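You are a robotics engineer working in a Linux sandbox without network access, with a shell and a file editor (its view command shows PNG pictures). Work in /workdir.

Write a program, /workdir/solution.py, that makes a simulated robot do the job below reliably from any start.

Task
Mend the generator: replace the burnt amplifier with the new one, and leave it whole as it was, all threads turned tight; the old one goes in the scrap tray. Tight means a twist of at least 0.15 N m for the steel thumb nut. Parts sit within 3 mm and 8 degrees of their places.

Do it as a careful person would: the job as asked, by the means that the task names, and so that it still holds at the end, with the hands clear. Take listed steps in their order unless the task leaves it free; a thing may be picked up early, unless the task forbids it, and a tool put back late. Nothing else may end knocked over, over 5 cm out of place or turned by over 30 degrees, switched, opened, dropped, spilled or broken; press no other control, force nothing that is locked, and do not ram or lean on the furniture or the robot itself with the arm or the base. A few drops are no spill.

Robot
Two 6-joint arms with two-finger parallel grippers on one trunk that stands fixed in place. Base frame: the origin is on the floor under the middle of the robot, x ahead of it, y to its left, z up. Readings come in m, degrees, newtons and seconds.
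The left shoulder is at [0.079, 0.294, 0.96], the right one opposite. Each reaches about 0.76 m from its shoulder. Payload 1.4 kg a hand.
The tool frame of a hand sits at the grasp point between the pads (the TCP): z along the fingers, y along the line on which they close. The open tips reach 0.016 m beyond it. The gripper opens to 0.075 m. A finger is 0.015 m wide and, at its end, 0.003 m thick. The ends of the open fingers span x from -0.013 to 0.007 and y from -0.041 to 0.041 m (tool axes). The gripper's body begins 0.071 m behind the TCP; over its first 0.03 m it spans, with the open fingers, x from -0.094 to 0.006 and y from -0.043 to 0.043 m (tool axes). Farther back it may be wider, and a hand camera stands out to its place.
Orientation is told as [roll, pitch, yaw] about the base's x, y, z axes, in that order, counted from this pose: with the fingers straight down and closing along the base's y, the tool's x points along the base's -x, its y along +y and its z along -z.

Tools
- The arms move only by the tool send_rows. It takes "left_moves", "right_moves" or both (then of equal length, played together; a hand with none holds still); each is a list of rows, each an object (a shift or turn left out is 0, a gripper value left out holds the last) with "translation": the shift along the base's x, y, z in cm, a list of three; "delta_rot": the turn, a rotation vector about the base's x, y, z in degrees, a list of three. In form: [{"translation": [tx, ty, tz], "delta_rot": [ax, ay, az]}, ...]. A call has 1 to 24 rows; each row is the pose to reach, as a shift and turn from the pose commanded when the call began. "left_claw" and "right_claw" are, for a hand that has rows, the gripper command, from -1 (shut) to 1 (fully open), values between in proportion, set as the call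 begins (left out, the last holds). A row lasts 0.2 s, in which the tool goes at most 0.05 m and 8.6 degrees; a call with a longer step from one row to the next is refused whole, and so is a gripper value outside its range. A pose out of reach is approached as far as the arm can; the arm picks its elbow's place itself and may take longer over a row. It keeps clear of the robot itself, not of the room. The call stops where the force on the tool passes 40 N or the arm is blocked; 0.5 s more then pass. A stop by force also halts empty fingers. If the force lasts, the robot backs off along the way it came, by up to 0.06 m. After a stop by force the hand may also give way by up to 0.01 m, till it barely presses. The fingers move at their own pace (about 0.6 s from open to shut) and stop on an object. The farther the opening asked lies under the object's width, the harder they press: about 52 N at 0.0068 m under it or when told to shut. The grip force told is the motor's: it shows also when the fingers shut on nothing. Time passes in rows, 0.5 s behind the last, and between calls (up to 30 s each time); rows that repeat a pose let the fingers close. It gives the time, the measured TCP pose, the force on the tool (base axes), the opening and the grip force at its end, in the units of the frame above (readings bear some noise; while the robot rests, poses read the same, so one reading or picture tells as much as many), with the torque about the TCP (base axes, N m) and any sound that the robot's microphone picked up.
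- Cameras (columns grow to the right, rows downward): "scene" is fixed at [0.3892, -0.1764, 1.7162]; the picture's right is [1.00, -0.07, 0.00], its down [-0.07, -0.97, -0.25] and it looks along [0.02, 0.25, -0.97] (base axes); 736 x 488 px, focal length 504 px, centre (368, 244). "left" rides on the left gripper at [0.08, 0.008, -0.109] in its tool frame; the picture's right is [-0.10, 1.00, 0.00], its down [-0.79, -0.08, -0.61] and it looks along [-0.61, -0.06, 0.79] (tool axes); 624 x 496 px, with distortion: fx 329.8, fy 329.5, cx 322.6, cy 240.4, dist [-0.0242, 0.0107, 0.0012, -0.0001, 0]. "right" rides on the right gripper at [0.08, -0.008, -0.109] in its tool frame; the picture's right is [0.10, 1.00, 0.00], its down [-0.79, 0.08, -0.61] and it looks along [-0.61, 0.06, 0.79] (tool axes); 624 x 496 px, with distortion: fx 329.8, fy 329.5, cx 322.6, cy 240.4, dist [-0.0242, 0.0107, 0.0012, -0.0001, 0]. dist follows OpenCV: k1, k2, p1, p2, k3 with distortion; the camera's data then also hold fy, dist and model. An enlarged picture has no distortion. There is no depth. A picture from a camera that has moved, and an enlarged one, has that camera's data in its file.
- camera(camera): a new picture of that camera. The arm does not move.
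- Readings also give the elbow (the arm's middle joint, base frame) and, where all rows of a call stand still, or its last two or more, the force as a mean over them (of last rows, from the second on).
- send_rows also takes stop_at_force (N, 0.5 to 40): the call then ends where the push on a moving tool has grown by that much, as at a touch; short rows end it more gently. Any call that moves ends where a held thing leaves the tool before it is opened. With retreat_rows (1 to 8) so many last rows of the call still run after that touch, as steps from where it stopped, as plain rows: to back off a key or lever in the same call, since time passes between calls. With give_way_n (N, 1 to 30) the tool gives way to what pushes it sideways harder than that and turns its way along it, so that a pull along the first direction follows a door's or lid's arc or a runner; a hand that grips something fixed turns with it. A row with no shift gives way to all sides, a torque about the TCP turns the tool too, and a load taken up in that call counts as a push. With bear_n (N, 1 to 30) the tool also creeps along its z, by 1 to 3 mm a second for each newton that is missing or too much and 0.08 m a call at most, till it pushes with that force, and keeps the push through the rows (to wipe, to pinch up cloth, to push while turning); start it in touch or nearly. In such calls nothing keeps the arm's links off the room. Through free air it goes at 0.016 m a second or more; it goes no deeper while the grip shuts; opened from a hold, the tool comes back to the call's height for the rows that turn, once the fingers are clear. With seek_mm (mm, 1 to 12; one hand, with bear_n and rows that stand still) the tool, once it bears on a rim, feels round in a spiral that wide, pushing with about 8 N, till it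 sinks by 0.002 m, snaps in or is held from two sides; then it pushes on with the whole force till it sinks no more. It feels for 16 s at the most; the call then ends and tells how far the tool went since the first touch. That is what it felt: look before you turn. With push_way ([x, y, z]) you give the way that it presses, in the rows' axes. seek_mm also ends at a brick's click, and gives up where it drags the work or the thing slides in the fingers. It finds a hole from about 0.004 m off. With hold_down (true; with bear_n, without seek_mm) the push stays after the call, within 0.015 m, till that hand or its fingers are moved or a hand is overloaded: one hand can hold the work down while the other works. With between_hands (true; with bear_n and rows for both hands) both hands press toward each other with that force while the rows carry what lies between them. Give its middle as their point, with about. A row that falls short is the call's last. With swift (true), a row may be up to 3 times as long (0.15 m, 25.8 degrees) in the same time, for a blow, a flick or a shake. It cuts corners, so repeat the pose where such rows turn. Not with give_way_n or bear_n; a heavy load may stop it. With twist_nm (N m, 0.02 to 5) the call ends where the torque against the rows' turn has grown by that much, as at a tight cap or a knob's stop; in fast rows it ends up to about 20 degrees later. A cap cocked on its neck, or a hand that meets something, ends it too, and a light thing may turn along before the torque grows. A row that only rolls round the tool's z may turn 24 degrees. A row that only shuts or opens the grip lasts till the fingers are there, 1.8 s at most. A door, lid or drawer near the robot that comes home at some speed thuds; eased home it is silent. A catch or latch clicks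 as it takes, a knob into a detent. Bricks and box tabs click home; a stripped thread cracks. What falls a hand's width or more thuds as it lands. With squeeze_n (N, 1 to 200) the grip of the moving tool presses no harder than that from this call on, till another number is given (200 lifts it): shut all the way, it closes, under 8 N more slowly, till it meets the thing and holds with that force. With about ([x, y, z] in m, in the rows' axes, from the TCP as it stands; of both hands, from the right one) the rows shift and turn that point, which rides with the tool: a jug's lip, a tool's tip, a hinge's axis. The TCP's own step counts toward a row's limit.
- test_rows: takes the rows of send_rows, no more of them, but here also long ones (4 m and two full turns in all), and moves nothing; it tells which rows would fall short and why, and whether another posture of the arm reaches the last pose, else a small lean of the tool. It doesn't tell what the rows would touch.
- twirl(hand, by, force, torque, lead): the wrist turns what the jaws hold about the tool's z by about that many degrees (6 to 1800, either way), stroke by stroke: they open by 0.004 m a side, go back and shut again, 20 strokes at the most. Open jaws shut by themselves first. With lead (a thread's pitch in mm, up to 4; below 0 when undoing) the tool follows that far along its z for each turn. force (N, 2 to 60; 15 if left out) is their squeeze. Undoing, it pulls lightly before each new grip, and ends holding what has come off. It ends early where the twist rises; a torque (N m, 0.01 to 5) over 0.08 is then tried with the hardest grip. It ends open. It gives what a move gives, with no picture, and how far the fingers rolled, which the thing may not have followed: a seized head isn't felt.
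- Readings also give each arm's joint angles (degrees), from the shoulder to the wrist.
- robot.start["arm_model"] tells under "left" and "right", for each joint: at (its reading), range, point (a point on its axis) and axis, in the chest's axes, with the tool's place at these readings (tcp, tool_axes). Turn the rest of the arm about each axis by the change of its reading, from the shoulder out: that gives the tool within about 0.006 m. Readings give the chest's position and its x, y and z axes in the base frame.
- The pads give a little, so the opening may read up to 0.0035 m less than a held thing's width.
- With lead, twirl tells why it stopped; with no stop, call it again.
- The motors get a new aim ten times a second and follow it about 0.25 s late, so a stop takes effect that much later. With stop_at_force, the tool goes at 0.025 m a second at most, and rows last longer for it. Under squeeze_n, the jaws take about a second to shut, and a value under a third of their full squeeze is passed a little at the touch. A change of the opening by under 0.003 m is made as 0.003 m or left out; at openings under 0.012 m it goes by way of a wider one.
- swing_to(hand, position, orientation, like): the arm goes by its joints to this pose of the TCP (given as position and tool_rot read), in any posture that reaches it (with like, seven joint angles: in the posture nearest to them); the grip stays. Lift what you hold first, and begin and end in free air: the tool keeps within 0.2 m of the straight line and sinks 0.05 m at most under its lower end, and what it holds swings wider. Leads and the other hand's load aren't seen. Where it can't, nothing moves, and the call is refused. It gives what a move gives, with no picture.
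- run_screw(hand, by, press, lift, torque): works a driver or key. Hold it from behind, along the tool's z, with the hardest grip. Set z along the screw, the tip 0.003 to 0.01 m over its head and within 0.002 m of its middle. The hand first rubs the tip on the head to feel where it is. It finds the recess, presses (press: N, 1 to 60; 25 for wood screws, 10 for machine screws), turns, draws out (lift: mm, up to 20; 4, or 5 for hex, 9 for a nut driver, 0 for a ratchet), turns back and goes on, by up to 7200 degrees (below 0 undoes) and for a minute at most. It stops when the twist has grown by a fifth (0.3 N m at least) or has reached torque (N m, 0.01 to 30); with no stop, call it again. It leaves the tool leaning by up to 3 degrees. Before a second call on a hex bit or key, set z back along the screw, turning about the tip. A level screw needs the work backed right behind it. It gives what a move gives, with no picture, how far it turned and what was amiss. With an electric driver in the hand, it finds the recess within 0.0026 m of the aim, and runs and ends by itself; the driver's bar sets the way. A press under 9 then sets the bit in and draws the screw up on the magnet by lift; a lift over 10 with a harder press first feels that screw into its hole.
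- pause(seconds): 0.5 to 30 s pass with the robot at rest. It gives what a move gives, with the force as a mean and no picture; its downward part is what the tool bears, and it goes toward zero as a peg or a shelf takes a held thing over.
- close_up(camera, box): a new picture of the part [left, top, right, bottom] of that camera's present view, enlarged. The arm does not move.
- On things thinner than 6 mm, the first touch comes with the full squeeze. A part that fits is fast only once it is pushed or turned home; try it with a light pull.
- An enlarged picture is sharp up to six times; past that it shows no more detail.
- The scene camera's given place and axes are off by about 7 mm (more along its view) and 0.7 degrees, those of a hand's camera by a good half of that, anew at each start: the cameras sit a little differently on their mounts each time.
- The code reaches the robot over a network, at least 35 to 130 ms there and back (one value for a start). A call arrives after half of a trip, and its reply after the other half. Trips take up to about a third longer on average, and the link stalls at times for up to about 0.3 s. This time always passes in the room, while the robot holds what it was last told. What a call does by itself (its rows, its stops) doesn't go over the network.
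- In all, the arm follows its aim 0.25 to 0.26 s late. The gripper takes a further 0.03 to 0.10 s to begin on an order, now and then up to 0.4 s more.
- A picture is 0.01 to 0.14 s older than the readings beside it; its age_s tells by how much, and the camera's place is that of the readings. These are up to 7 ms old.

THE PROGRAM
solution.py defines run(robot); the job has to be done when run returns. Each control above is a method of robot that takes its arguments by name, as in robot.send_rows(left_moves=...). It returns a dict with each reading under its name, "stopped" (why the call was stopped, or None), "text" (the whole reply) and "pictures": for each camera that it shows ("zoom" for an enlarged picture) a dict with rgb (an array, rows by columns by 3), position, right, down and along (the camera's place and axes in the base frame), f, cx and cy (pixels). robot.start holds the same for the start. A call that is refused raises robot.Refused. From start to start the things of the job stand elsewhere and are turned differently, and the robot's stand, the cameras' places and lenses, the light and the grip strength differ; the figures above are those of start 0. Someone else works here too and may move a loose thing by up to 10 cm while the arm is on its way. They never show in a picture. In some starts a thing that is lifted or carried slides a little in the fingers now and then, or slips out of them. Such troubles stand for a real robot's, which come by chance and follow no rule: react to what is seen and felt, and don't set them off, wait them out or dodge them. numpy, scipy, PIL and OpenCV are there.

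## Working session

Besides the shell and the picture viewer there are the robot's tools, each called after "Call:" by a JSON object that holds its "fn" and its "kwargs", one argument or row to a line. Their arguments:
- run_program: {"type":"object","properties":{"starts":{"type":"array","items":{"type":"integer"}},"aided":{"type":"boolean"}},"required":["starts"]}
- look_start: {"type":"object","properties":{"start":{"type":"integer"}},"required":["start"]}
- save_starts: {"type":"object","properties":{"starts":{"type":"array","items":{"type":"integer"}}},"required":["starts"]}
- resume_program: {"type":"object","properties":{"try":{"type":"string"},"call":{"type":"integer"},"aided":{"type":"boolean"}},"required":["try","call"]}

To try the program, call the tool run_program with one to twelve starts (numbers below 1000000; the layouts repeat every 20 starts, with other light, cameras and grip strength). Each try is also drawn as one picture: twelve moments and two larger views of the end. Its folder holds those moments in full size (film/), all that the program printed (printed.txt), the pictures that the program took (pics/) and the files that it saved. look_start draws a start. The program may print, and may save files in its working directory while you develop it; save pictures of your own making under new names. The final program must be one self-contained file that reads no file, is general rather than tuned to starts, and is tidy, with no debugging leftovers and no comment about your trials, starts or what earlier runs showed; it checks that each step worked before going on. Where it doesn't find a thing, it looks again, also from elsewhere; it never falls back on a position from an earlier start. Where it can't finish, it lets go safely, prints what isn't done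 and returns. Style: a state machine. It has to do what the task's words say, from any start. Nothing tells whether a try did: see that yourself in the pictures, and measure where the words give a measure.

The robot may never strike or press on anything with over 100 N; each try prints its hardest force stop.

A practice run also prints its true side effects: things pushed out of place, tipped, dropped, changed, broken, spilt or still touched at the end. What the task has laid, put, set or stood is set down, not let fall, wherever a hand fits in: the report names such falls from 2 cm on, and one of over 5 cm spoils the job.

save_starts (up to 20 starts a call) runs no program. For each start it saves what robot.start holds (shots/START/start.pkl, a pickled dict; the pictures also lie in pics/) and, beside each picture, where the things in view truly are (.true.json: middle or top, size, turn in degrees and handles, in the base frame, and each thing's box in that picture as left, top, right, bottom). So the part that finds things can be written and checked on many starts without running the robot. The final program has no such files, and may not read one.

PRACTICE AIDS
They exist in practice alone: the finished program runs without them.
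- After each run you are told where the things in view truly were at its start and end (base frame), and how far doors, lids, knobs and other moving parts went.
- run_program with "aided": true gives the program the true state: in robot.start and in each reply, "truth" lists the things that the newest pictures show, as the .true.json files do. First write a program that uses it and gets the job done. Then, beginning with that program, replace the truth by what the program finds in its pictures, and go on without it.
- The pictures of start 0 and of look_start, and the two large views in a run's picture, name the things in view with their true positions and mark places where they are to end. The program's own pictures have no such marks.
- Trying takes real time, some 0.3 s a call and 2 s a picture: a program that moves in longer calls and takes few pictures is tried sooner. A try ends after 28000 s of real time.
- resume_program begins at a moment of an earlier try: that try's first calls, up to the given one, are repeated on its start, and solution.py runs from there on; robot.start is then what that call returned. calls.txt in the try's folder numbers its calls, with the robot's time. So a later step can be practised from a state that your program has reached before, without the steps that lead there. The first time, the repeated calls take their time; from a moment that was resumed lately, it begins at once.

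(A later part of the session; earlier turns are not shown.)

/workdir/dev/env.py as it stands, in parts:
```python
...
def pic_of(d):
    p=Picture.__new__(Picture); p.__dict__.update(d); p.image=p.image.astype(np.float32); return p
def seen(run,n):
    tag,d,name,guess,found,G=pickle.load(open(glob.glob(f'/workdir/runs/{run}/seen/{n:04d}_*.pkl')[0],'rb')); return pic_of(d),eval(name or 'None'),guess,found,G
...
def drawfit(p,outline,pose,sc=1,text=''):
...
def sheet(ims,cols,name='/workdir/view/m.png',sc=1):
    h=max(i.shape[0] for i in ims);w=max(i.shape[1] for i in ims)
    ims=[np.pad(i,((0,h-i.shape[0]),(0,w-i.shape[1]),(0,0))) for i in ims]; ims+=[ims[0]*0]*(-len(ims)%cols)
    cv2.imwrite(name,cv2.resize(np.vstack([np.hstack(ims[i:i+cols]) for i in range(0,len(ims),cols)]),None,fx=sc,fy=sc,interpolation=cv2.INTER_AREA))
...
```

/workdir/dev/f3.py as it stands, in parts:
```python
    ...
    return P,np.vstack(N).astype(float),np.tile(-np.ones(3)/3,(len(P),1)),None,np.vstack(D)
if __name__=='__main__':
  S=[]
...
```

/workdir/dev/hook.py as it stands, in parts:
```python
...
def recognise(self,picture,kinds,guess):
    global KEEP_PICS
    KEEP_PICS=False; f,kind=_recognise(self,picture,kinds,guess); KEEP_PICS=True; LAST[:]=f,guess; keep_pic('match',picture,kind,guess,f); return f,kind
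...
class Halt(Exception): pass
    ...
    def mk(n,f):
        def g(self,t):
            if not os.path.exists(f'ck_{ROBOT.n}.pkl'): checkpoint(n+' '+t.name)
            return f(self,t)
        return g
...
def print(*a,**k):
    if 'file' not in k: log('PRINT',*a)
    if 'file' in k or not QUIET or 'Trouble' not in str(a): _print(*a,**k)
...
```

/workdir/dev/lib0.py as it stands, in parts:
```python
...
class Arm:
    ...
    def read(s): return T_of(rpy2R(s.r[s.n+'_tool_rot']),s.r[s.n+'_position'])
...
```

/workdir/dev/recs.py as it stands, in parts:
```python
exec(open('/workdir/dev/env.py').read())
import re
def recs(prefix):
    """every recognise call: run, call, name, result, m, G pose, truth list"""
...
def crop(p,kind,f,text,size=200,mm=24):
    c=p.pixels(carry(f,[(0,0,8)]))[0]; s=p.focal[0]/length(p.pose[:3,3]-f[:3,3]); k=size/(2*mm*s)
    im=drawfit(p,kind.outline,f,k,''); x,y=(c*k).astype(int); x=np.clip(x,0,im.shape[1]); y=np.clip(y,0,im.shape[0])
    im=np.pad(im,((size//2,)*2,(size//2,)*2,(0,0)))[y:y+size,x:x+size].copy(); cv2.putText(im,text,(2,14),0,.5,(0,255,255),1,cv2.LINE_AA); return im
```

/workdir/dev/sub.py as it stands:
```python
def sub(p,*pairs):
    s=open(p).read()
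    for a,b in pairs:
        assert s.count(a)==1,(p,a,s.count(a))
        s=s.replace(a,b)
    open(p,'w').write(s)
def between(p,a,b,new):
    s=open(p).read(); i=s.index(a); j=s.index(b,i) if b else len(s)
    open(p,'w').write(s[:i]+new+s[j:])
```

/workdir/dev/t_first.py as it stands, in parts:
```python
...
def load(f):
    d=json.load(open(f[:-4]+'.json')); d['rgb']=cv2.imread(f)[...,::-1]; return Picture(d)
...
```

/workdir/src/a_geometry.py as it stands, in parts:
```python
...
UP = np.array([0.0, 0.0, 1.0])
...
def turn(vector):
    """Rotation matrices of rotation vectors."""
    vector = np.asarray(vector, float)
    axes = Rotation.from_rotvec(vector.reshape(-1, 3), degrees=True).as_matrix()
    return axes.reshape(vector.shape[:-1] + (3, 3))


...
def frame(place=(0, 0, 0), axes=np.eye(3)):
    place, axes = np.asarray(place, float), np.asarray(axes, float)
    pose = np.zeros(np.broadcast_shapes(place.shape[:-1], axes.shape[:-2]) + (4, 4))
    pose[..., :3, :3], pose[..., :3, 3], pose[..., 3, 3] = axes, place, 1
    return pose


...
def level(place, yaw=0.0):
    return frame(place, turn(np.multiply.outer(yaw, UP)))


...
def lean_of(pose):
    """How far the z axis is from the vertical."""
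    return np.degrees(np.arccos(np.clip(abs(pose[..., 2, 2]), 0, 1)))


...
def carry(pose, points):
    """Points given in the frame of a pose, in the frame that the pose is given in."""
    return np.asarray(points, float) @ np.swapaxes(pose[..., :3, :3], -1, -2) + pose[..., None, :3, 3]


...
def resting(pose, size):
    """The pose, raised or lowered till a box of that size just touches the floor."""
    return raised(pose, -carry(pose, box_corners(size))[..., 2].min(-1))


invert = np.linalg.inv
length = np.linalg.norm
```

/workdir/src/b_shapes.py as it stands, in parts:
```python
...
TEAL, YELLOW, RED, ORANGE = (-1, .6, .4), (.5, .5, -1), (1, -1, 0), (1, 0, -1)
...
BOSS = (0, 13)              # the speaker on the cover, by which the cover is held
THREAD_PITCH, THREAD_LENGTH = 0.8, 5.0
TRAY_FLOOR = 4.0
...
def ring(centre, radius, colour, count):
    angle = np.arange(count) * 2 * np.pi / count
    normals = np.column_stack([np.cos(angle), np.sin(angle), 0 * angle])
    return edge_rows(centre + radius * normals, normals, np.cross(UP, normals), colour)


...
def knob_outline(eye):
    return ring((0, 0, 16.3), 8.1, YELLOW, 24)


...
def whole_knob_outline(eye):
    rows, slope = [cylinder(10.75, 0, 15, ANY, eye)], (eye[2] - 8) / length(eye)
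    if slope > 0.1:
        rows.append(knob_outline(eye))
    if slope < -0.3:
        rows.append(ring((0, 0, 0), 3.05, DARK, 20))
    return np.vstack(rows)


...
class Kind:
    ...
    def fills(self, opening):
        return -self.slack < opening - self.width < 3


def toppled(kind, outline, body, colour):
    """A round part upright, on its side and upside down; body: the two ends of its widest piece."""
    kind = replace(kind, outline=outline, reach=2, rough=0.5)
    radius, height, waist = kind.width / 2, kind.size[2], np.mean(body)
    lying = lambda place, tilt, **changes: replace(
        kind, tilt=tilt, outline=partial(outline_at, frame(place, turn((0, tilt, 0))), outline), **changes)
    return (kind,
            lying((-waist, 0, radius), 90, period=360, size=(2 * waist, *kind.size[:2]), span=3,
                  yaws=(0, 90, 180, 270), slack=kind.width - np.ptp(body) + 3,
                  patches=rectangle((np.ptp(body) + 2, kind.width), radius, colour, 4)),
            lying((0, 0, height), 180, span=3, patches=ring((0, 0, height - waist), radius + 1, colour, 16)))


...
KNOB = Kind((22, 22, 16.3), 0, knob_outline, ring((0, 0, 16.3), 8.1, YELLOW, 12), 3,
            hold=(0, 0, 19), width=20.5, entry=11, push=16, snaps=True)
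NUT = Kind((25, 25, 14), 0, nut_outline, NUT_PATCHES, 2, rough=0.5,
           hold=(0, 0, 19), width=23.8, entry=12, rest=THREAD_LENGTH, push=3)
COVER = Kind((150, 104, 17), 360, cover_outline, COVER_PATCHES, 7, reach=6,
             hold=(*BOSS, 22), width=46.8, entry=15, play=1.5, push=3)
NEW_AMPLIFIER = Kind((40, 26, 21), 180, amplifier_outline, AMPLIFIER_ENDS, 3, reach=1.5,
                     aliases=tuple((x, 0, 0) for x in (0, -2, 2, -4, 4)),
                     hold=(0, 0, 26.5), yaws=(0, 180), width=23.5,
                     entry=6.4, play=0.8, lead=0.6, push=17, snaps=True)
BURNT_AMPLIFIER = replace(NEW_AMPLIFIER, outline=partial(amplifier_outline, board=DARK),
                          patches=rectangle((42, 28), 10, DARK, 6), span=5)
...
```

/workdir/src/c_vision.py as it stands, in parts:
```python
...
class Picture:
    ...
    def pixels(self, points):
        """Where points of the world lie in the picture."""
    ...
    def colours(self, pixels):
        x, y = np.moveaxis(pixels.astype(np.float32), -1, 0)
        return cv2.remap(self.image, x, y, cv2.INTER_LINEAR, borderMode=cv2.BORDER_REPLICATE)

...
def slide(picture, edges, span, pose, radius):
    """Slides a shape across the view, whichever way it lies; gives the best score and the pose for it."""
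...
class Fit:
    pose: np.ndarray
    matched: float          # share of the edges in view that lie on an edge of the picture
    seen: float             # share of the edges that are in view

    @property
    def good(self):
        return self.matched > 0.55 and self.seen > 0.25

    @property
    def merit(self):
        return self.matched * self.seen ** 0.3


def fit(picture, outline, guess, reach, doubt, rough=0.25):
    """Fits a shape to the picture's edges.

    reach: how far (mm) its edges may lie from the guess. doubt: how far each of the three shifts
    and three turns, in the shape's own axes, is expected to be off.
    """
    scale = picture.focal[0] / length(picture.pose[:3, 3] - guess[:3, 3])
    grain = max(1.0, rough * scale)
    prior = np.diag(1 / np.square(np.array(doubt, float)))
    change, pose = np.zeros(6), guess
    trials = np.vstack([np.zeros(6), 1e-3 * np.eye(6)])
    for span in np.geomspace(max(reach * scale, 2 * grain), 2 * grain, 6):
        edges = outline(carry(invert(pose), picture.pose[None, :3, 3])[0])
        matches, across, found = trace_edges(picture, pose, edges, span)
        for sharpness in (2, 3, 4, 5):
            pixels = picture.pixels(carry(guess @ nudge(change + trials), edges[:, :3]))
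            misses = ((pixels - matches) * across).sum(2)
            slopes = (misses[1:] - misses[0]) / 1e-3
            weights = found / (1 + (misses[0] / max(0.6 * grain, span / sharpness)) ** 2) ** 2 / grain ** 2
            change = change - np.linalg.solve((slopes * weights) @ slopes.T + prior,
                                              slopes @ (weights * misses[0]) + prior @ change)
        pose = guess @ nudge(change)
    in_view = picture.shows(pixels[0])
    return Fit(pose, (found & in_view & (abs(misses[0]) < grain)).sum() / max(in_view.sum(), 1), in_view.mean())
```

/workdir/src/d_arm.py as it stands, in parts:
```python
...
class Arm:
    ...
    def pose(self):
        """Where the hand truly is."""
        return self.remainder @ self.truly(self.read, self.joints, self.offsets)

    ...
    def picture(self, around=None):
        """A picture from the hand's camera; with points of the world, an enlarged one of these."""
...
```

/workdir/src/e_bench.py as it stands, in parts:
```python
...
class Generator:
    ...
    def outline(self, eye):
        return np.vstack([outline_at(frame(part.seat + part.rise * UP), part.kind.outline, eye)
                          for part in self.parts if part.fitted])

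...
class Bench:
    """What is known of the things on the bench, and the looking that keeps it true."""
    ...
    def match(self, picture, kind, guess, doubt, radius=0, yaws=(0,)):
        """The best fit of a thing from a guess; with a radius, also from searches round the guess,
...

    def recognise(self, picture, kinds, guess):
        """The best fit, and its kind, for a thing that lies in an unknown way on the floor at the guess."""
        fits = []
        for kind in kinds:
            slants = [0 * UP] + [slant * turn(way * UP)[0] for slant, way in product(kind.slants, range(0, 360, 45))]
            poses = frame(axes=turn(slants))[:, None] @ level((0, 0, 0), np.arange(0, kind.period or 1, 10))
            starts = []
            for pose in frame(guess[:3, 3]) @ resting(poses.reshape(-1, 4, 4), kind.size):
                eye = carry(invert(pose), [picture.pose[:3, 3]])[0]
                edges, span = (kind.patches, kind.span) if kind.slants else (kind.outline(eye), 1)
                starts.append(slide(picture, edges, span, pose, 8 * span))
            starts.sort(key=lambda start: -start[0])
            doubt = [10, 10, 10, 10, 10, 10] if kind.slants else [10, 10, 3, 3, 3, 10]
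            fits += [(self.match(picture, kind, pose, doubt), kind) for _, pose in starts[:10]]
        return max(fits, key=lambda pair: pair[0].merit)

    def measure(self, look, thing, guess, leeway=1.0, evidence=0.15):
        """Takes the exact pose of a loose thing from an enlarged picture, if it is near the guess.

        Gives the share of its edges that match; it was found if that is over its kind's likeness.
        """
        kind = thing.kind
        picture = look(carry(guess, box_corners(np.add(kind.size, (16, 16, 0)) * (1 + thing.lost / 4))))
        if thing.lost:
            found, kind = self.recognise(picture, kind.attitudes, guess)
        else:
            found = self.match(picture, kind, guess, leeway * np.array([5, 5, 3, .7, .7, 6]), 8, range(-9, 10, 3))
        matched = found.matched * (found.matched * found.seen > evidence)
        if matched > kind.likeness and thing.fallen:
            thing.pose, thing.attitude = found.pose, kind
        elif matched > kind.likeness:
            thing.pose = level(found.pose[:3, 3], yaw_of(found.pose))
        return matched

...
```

```bash
cd /workdir && cat > /tmp/a.py <<'E'
exec(open('/workdir/dev/env.py').read())
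ims=[]
for run,n in (('69',412),('70',345),('71',390),('72',337),('73',441),('74',363),('75',356),('76',439),('77',464)):
    tag,d,name,guess,found,G=pickle.load(open(f'/workdir/runs/036_start{run}/seen/{n:04d}_whole.pkl','rb')); p=pic_of(d)
    g=np.stack(np.meshgrid(np.arange(-90,90,.4),np.arange(65,-65,-.4)),-1); P=np.concatenate([g,np.full(g.shape[:2]+(1,),22.)],-1)
    im=np.clip((p.colours(p.pixels(carry(G,P)))[...,::-1]/255)**.6*255,0,255).astype(np.uint8).copy(); cv2.putText(im,run,(4,20),0,.7,(0,255,255),2); ims.append(im)
sheet(ims,3)
E
python3 /tmp/a.py
```

```text
(no output)
```

View /workdir/view/m.png

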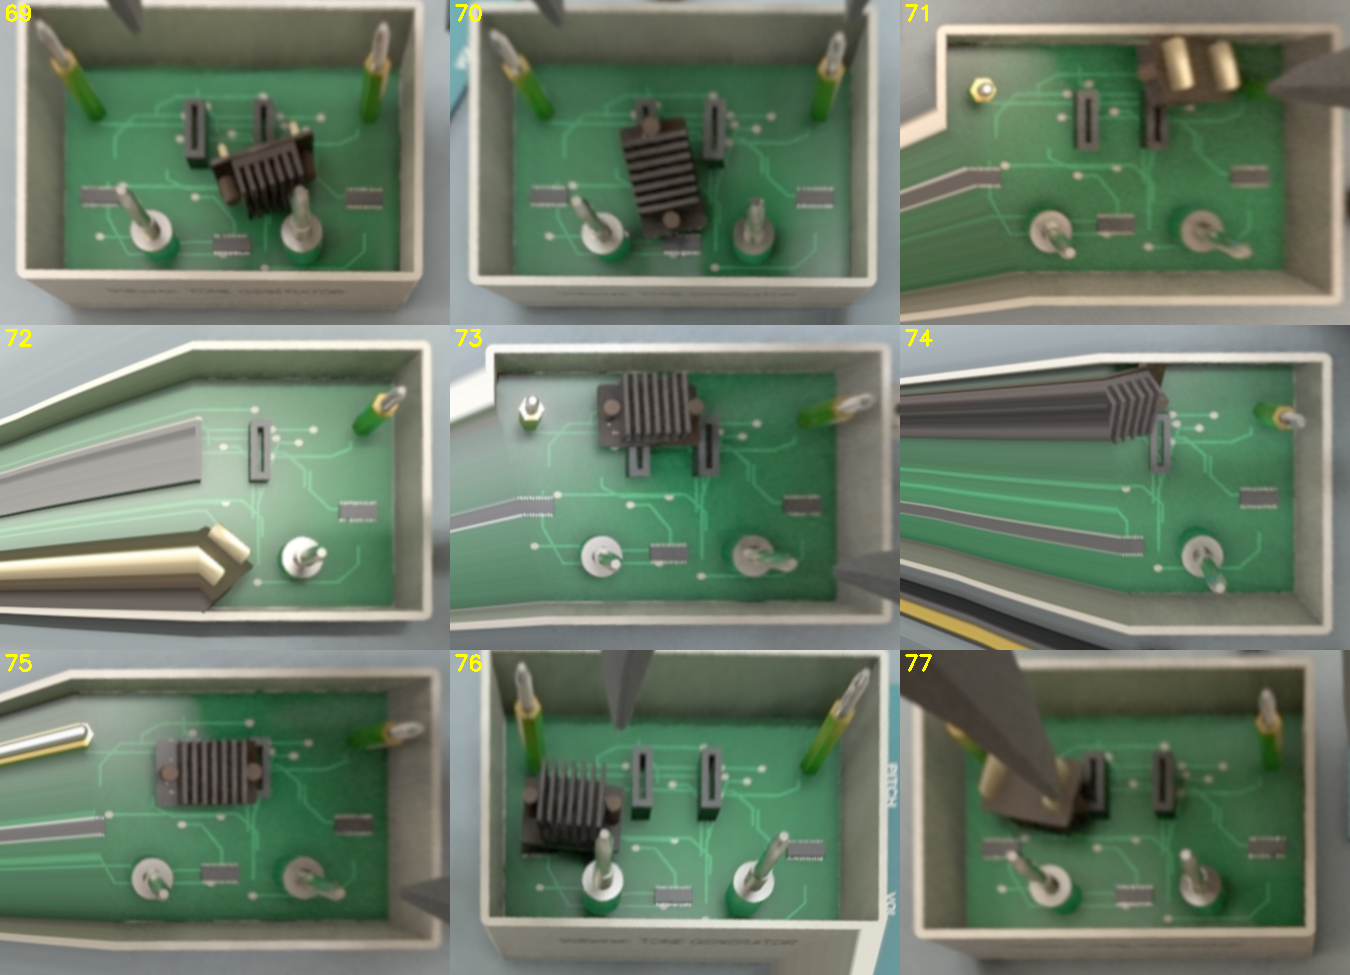

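```bash
cd /workdir && cat > /tmp/a.py <<'E'
exec(open('/workdir/dev/recs.py').read())
R=recs('036')
ims=[]; done=set()
for c in R:
    if 'knob' not in c['name'] and 'nut' not in c['name']: continue
    T=np.array([t[0] for t in c['truth']]); 
    if not len(T): continue
    d=length(T[:,:2]-c['G'][:2],axis=1); i=d.argmin()
    if d[i]<16 and c['m']<.8:
        key=(c['run'],c['name'],tuple(np.round(T[i]/6)))
        if key in done: continue
        done.add(key)
        p,k,g,f,G=seen(c['run'],c['n']); ims.append(crop(p,k,f,f"{c['run'][-2:]}/{c['n']} {k.tilt:.0f} {c['m']:.2f} t{c['truth'][i][2]} z{T[i,2]}"))
print(len(ims)); sheet(ims[:42],7)
E
python3 /tmp/a.py
```

```text
13
```

View /workdir/view/m.png

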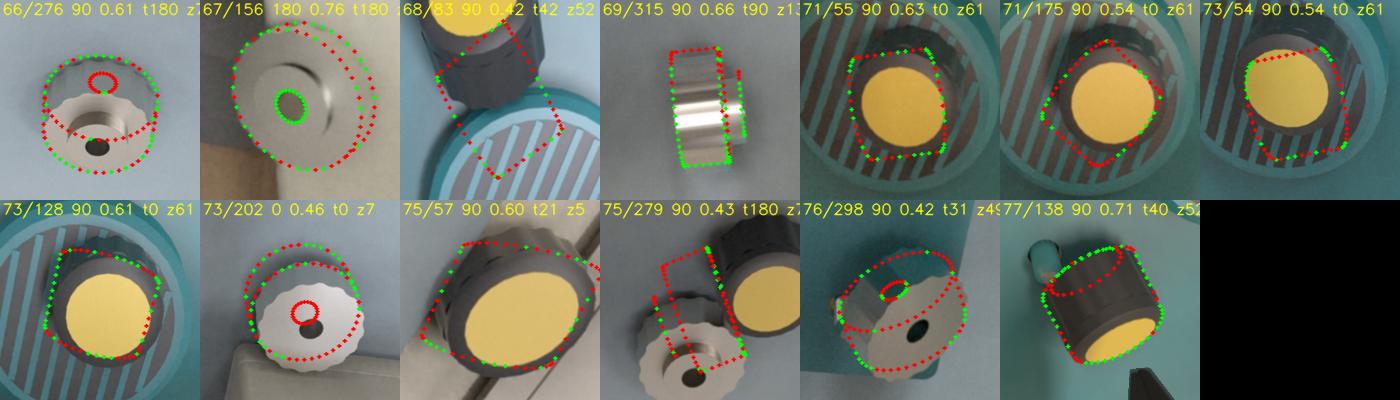

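```bash
cd /workdir && cp -r src old/src_036 && cat > dev/t_rec.py <<'E'
exec(open('/workdir/dev/recs.py').read())
from multiprocessing import Pool
def cases(prefix,what):
    C=[]; done=set()
    for c in recs(prefix):
        if not any(w in c['name'] for w in what): continue
        p,k,g,f,G=seen(c['run'],c['n'])
        T=np.array([t[0] for t in c['truth']],float).reshape(-1,3); c['true']=None
        if len(T):
            W=carry(G,T); px=p.pixels(W); s=p.focal[0]/length(p.pose[:3,3]-g[:3,3])
            d=length(px-p.pixels(carry(g,[(0,0,8)])),axis=1)/s; i=d.argmin()
            if d[i]<22: c['true']=(W[i],c['truth'][i][2],d[i])
        key=(c['run'],c['name'][-3:],tuple(np.round(g[:3,3]/5)),tuple(np.round(p.pose[:3,3]/15)))
        if key not in done: done.add(key); C.append(c)
    return C
def make_of(name): return KNOB if 'knob' in name else NUT if 'nut' in name else COVER if 'cover' in name else BURNT_AMPLIFIER if 'burnt' in name else NEW_AMPLIFIER
B=Bench.__new__(Bench)
def one(c):
    p,k,g,f,G=seen(c['run'],c['n']); t=time.process_time(); mk=make_of(c['name'])
    f,k=B.recognise(p,mk.attitudes,g)
    return f,[a is k for a in mk.attitudes].index(True),time.process_time()-t
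def tilt_of(f,k): return np.degrees(np.arccos(np.clip((f.pose[:3,:3]@turn((0,k.tilt,0)))[2,2],-1,1)))
if __name__=='__main__':
    what=sys.argv[1].split(','); C=cases('036',what); T=[c for c in C if c['true']]; F=[c for c in C if not c['true']]
    F=sorted(F,key=lambda c:-c['m'])[:int(sys.argv[2])]; print(len(T),len(F),len(C))
    with Pool(2) as P: R=P.map(one,T+F)
    ims=[]; ms=[]; bad=0
    for c,(f,i,t) in zip(T+F,R):
        k=make_of(c['name']).attitudes[i]; m=f.matched*(f.matched*f.seen>.4); p=seen(c['run'],c['n'])[0]; tl=tilt_of(f,k)
        if c['true']:
            ok=abs(tl-c['true'][1])<15; ms.append(m if ok else -m)
            if not ok or m<.75: ims.append(crop(p,k,f.pose,f"{c['run'][-2:]}/{c['n']} {m:.2f} {tl:.0f}/{c['true'][1]} d{c['true'][2]:.0f}"))
        elif m>.72: ims.append(crop(p,k,f.pose,f"F {c['run'][-2:]}/{c['n']} {m:.2f} {tl:.0f}"))
    np.set_printoptions(precision=2)
    print('true',np.sort(ms)[:40],np.median(ms)); print('false',np.sort([f.matched*(f.matched*f.seen>.4) for f,_,_ in R[len(T):]])[::-1][:30]); print('time',np.mean([r[2] for r in R]))
    if ims: sheet(ims[:35],7)
E
export OMP_NUM_THREADS=1 OPENBLAS_NUM_THREADS=1; time python3 dev/t_rec.py knob,nut 60
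```

```text
131 60 715
true [-0.72 -0.68 -0.67 -0.66 -0.63 -0.61 -0.58 -0.58 -0.58 -0.58 -0.57 -0.56 -0.56 -0.56 -0.56 -0.56 -0.54 -0.54 -0.54 -0.54 -0.53 -0.53 -0.53 -0.53 -0.53 -0.51 -0.51 -0.51 -0.51 -0.51 -0.51 -0.51 -0.51 -0.49 -0.49 -0.49
 -0.48 -0.47 -0.47 -0.47] 0.7183098591549296
false [0.93 0.87 0.82 0.74 0.71 0.71 0.67 0.65 0.65 0.64 0.63 0.62 0.62 0.61 0.61 0.6  0.6  0.6  0.59 0.59 0.59 0.58 0.58 0.58 0.58 0.58 0.58 0.57 0.56 0.56]
time 0.1726292670680628
real	0m21.979s
user	0m34.737s
sys	0m0.597s
```

View /workdir/view/m.png

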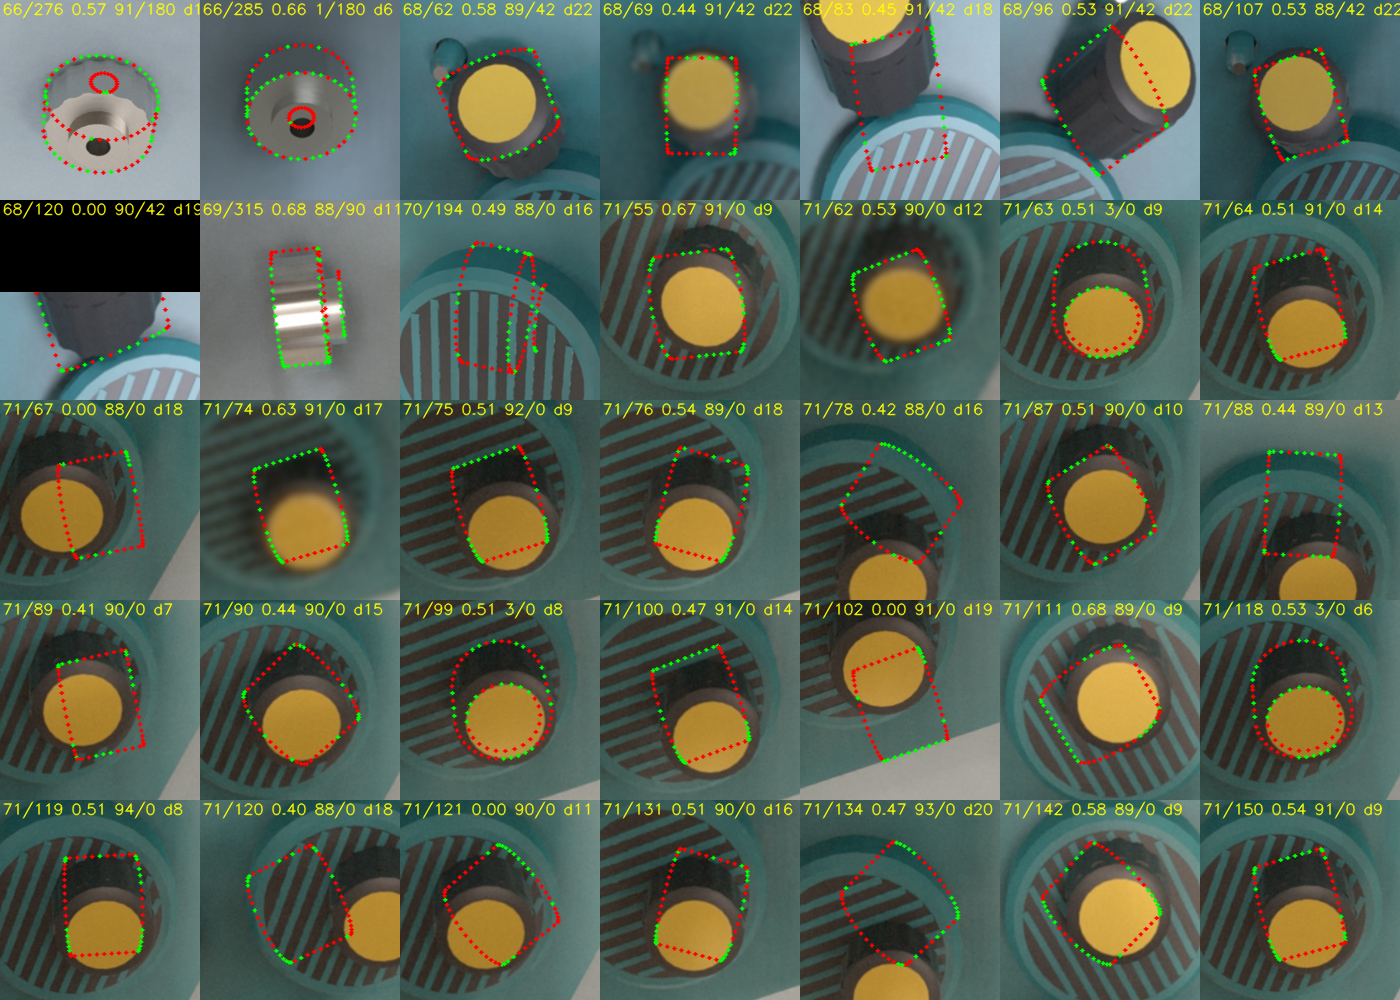

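```bash
cd /workdir && python3 - <<'E'
exec(open('dev/sub.py').read())
between('src/e_bench.py','    def recognise(','    def measure(','''    def recognise(self, picture, kinds, guess):
        """The best fit, and its kind, for a thing that lies in an unknown way near the guess, on that
        floor or on something a little higher."""
        eye, starts = picture.pose[:3, 3], []
        for kind, height in product(kinds, (0, BOSS_HEIGHT)):
            place = guess[:3, 3] + (eye - guess[:3, 3]) * height / (eye[2] - guess[2, 3])
            for pose in frame(place) @ kind.postures():
                edges, span = kind.outline(carry(invert(pose), [eye])[0]), SPAN
                if kind is COVER.attitudes[0]:
                    edges, span = kind.patches, kind.span
                score, pose = slide(picture, edges, span, pose, RAD * span)
                starts.append((score - PRI * lean_of(pose), pose, kind))
        starts.sort(key=lambda start: -start[0])
        fits = [(self.match(picture, kind, pose, DOUBT), kind) for _, pose, kind in starts[:TOP]]
        return max(fits, key=lambda pair: pair[0].merit - PRI2 * lean_of(pair[0].pose))

''')
sub('src/b_shapes.py',('THREAD_PITCH, THREAD_LENGTH','BOSS_HEIGHT = 14.0\nTHREAD_PITCH, THREAD_LENGTH'),
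('''        return -self.slack < opening - self.width < 3
''','''        return -self.slack < opening - self.width < 3

    def postures(self):
        """The poses in which it may rest on a floor at the origin."""
        slants = [0 * UP] + [slant * turn(way * UP)[0] for slant, way in product(self.slants, range(0, 360, 45))]
        poses = frame(axes=turn(slants))[:, None] @ level((0, 0, 0), np.arange(0, self.period or 1, 10))
        return resting(poses.reshape(-1, 4, 4), self.size)
'''),
('replace(kind, outline=outline, reach=2, rough=0.5)','replace(kind, outline=outline, reach=2, rough=0.5, slants=(20, 40, 60))'),
('period=360, size=(2 * waist, *kind.size[:2]), span=3,','period=360, size=(2 * waist, *kind.size[:2]), span=3, slants=(),'))
sub('dev/t_rec.py',("B=Bench.__new__(Bench)","B=Bench.__new__(Bench); SPAN=1.25; RAD=11; PRI=.001; PRI2=.001; TOP=16; DOUBT=[10,10,6,8,8,10]\nexec(os.environ.get('P',''))"))
E
export OMP_NUM_THREADS=1 OPENBLAS_NUM_THREADS=1; time python3 dev/t_rec.py knob,nut 60
```

```text
131 60 715
true [-0.94 -0.65 -0.65 -0.65 -0.64 -0.63 -0.63 -0.63 -0.61 -0.61 -0.6  -0.46  0.62  0.62  0.64  0.64  0.66  0.69  0.7   0.7   0.72  0.72  0.72  0.72  0.73  0.73  0.73  0.75  0.75  0.75  0.75  0.75  0.76  0.76  0.76  0.78
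  0.79  0.79  0.81  0.82] 0.9014084507042254
false [0.94 0.92 0.92 0.89 0.88 0.87 0.84 0.84 0.82 0.8  0.79 0.79 0.79 0.77 0.76 0.75 0.74 0.74 0.73 0.72 0.71 0.69 0.67 0.67 0.67 0.66 0.65 0.65 0.64 0.64]
time 0.7728678280052353
real	1m18.667s
user	2m28.903s
sys	0m0.507s
```

View /workdir/view/m.png

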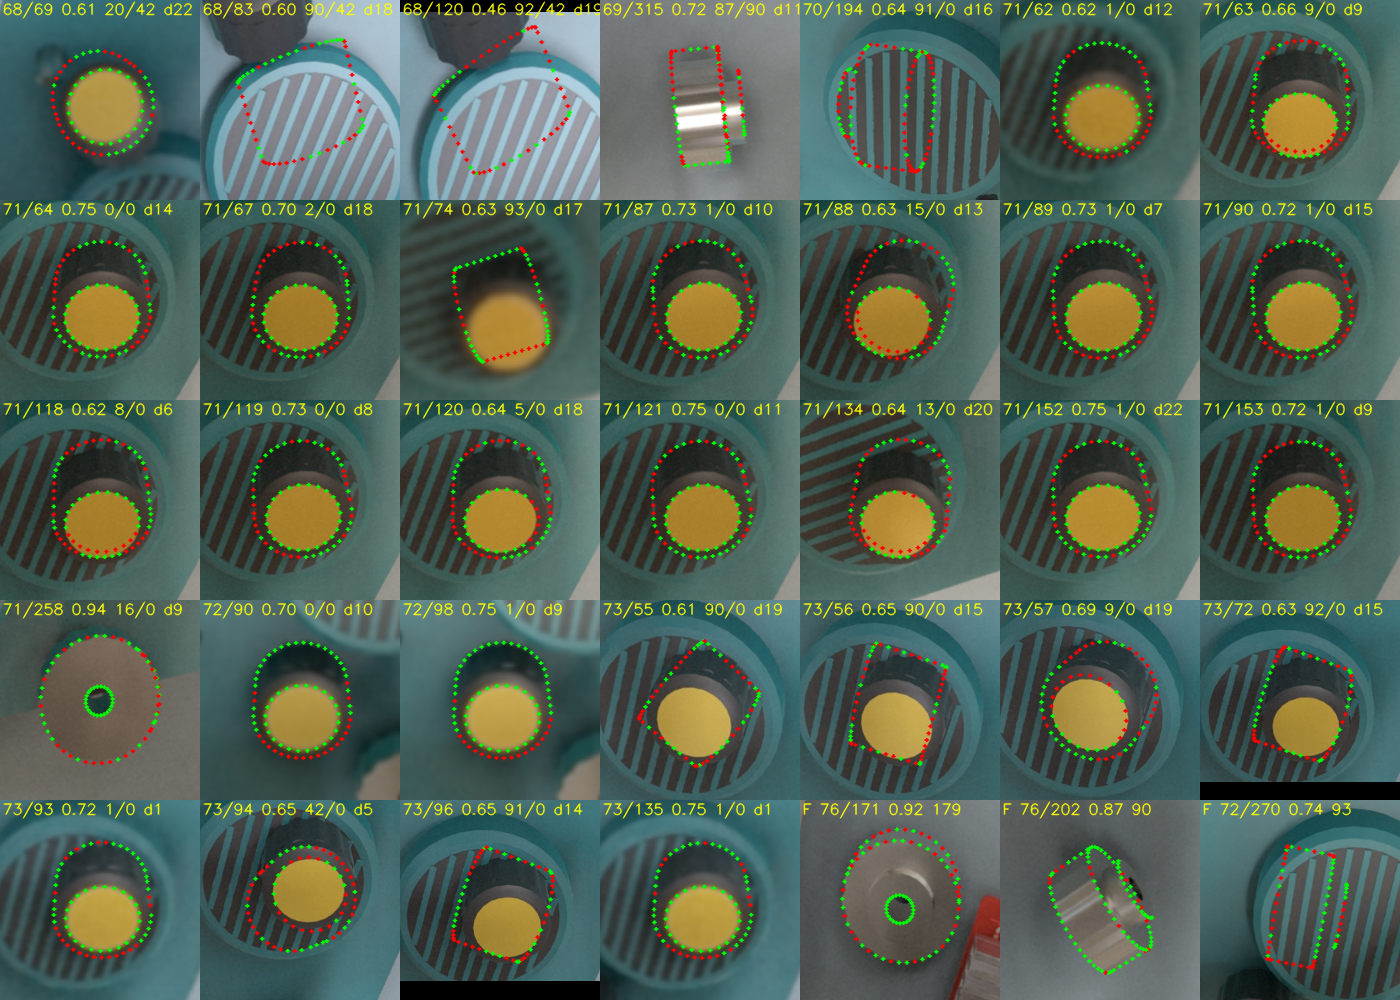

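```bash
cd /workdir && python3 - <<'E'
exec(open('dev/sub.py').read())
sub('src/b_shapes.py',("rows.append(knob_outline(eye))","rows.append(ring((0, 0, 16.3), 8.1, YELLOW, round(20 + 50 * slope)))"))
sub('dev/t_rec.py',("if not ok or m<.75:","if not ok or m<.7:"),("elif m>.72","elif m>.66"))
E
export OMP_NUM_THREADS=1 OPENBLAS_NUM_THREADS=1; time python3 dev/t_rec.py knob,nut 60
```

```text
131 60 715
true [-0.94 -0.75 -0.65 -0.64 -0.6  -0.46  0.72  0.72  0.73  0.73  0.73  0.74  0.76  0.77  0.79  0.81  0.81  0.82  0.82  0.82  0.83  0.83  0.83  0.83  0.83  0.83  0.83  0.83  0.84  0.84  0.84  0.84  0.84  0.84  0.85  0.85
  0.85  0.85  0.86  0.86] 0.9181818181818182
false [0.93 0.92 0.9  0.89 0.88 0.88 0.87 0.84 0.84 0.82 0.8  0.79 0.79 0.77 0.76 0.75 0.74 0.74 0.73 0.72 0.69 0.67 0.67 0.67 0.66 0.65 0.65 0.64 0.64 0.64]
time 0.8566513328586387
real	1m25.748s
user	2m44.748s
sys	0m0.607s
```

View /workdir/view/m.png

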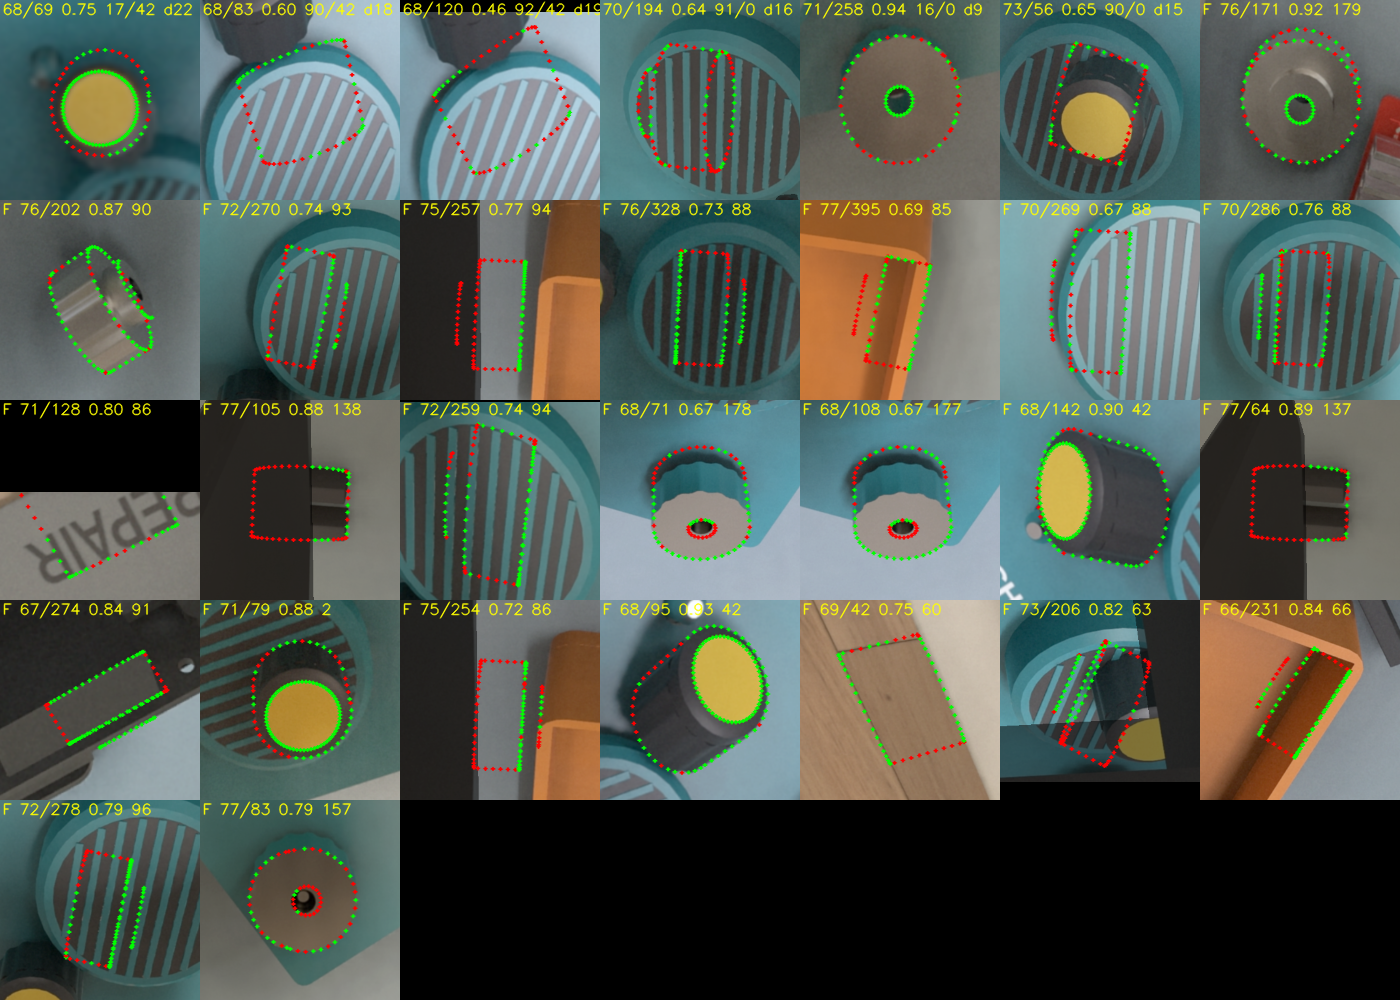

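```bash
cd /workdir && python3 - <<'E'
exec(open('dev/sub.py').read())
sub('src/c_vision.py',("""    seen: float             # share of the edges that are in view
""","""    seen: float             # share of the edges that are in view
    pinned: float           # share that matches in the direction in which the edges hold it least
"""),
("""        return self.matched * self.seen ** 0.3
""","""        return self.matched * self.seen ** 0.3

    @property
    def certainty(self):
        \"\"\"Stricter than the merit: a few parallel lines, which many things have, count for little.\"\"\"
        return (self.matched + min(self.matched, self.pinned)) / 2 * self.seen ** 0.4
"""),
("""    return Fit(pose, (found & in_view & (abs(misses[0]) < grain)).sum() / max(in_view.sum(), 1), in_view.mean())
""","""    hits = found & in_view & (abs(misses[0]) < grain)
    firmness = [np.linalg.eigvalsh(across[some].T @ across[some])[0] for some in (hits, in_view)]
    return Fit(pose, hits.sum() / max(in_view.sum(), 1), in_view.mean(), firmness[0] / max(firmness[1], 1))
"""))
sub('src/e_bench.py',("pair[0].merit - PRI2","pair[0].certainty - PRI2"))
sub('dev/t_rec.py',("m=f.matched*(f.matched*f.seen>.4); p=","m=f.certainty; p="),("[f.matched*(f.matched*f.seen>.4) for f","[f.certainty for f"),("elif m>.66","elif m>.62"),("if not ok or m<.7:","if not ok or m<.72:"),("d[i]<22","d[i]<25"))
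E
export OMP_NUM_THREADS=1 OPENBLAS_NUM_THREADS=1; time python3 dev/t_rec.py knob,nut 120
```

```text
145 120 715
true [-0.93 -0.74 -0.64 -0.61 -0.61 -0.59 -0.56 -0.5  -0.44 -0.32 -0.25  0.68  0.68  0.68  0.71  0.72  0.72  0.73  0.73  0.77  0.78  0.79  0.79  0.8   0.8   0.81  0.81  0.81  0.81  0.81  0.81  0.82  0.82  0.82  0.82  0.83
  0.83  0.83  0.83  0.83] 0.9086812174100856
false [0.93 0.88 0.86 0.86 0.86 0.85 0.85 0.81 0.79 0.79 0.79 0.77 0.77 0.75 0.71 0.67 0.67 0.67 0.66 0.64 0.64 0.62 0.61 0.61 0.6  0.6  0.59 0.59 0.58 0.58]
time 0.8253744857283021
real	1m55.345s
user	3m40.090s
sys	0m0.723s
```

View /workdir/view/m.png

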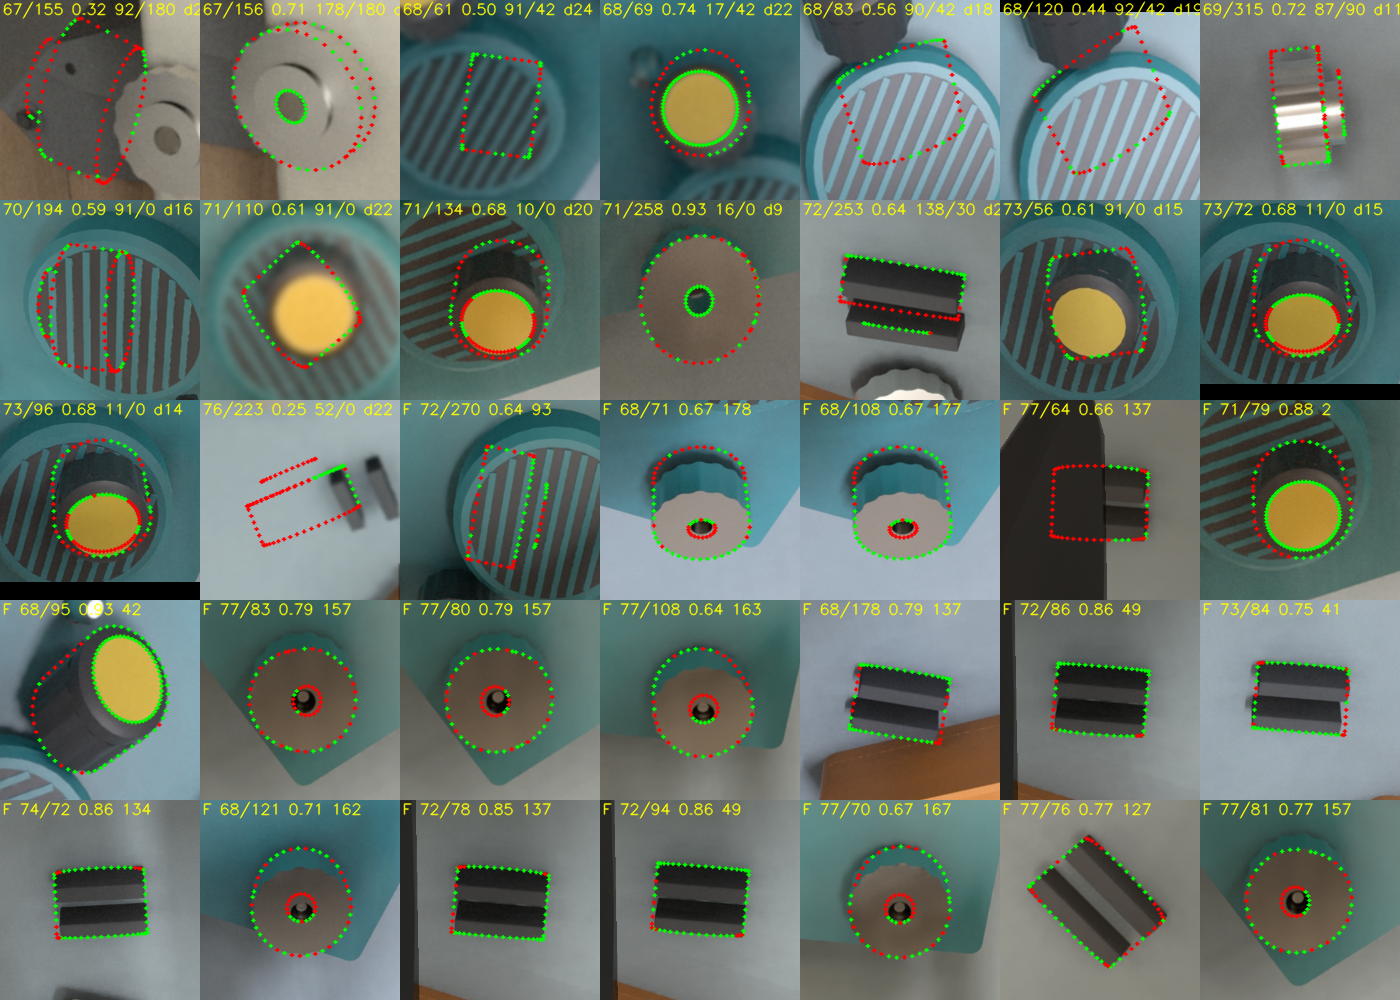

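```bash
cd /workdir && cat > /tmp/a.py <<'E'
exec(open('/workdir/dev/recs.py').read())
R=[c for c in recs('036') if 'burnt' in c['name'] and c['truth']]
ims=[]; done={}
for c in R:
    p,k,g,f,G=seen(c['run'],c['n']); W=carry(G,np.array([c['truth'][0][0]],float)); s=p.focal[0]/length(p.pose[:3,3]-W[0]); px=p.pixels(W)[0]
    if s<5 or (px<20*s).any() or (px>p.size-20*s).any(): continue
    key=(c['run'],tuple(np.round(p.pose[:3,3]/40)))
    if key in done: continue
    done[key]=1
    if sum(k_[0]==c['run'] for k_ in done)>3: continue
    kk=230/(60*s); im=drawfit(p,None,None,kk,''); x,y=(px*kk).astype(int); im=np.pad(im,((115,115),(115,115),(0,0)))[y:y+230,x:x+230].copy()
    cv2.putText(im,f"{c['run'][-2:]}/{c['n']} t{c['truth'][0][2]}",(2,14),0,.5,(0,255,255),1); ims.append(im)
print(len(ims)); sheet(ims[:24],6)
E
python3 /tmp/a.py; cat shots/0/pics/*scene*.true.json 2>/dev/null | head -c 1500; ls shots | head -3
```

```text
20
{"time_s": 0.0, "things": [{"name": "generator cover", "centre": [0.407, 0.088, 0.79], "size": [0.15, 0.104, 0.017], "yaw": -45.0, "tilt": 0, "foot_top_z": [0.782, 0.799], "box": [324, 189, 419, 279]}, {"name": "amplifier", "centre": [0.575, 0.026, 0.756], "size": [0.04, 0.026, 0.021], "yaw": -145.0, "tilt": 0, "foot_top_z": [0.746, 0.767], "box": [449, 251, 473, 274]}, {"name": "steel thumb nut", "centre": [0.385, 0.149, 0.792], "size": [0.025, 0.025, 0.014], "yaw": -45.0, "tilt": 0, "foot_top_z": [0.785, 0.799], "box": [351, 194, 365, 208]}, {"name": "steel thumb nut", "centre": [0.467, 0.067, 0.792], "size": [0.025, 0.025, 0.014], "yaw": -45.0, "tilt": 0, "foot_top_z": [0.785, 0.799], "box": [398, 233, 412, 247]}, {"name": "ribbed knob", "centre": [0.366, 0.09, 0.794], "size": [0.022, 0.022, 0.016], "yaw": -45.0, "tilt": 0, "foot_top_z": [0.786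, 0.802], "box": [344, 226, 355, 237]}, {"name": "ribbed knob", "centre": [0.408, 0.047, 0.794], "size": [0.022, 0.022, 0.016], "yaw": -45.0, "tilt": 0, "foot_top_z": [0.786, 0.802], "box": [368, 246, 379, 260]}, {"name": "scrap tray", "top": [0.557, -0.109, 0.75], "size": [0.088, 0.078], "yaw": -154.0}, {"name": "generator case", "centre": [0.407, 0.088, 0.771], "size": [0.15, 0.104, 0.051], "yaw": -45.0, "tilt": 0, "foot_top_z": [0.746, 0.797], "box": [357, 200, 419, 282]}, {"name": "repair work board", "centre": [0.421, 0.103, 0.747], "size": [0.68, 0.32, 0.014], "yaw": -45.0, "tilt": 0, "foot_top_z": [0.74, 0.754], "box": [240, 70
1
10
```

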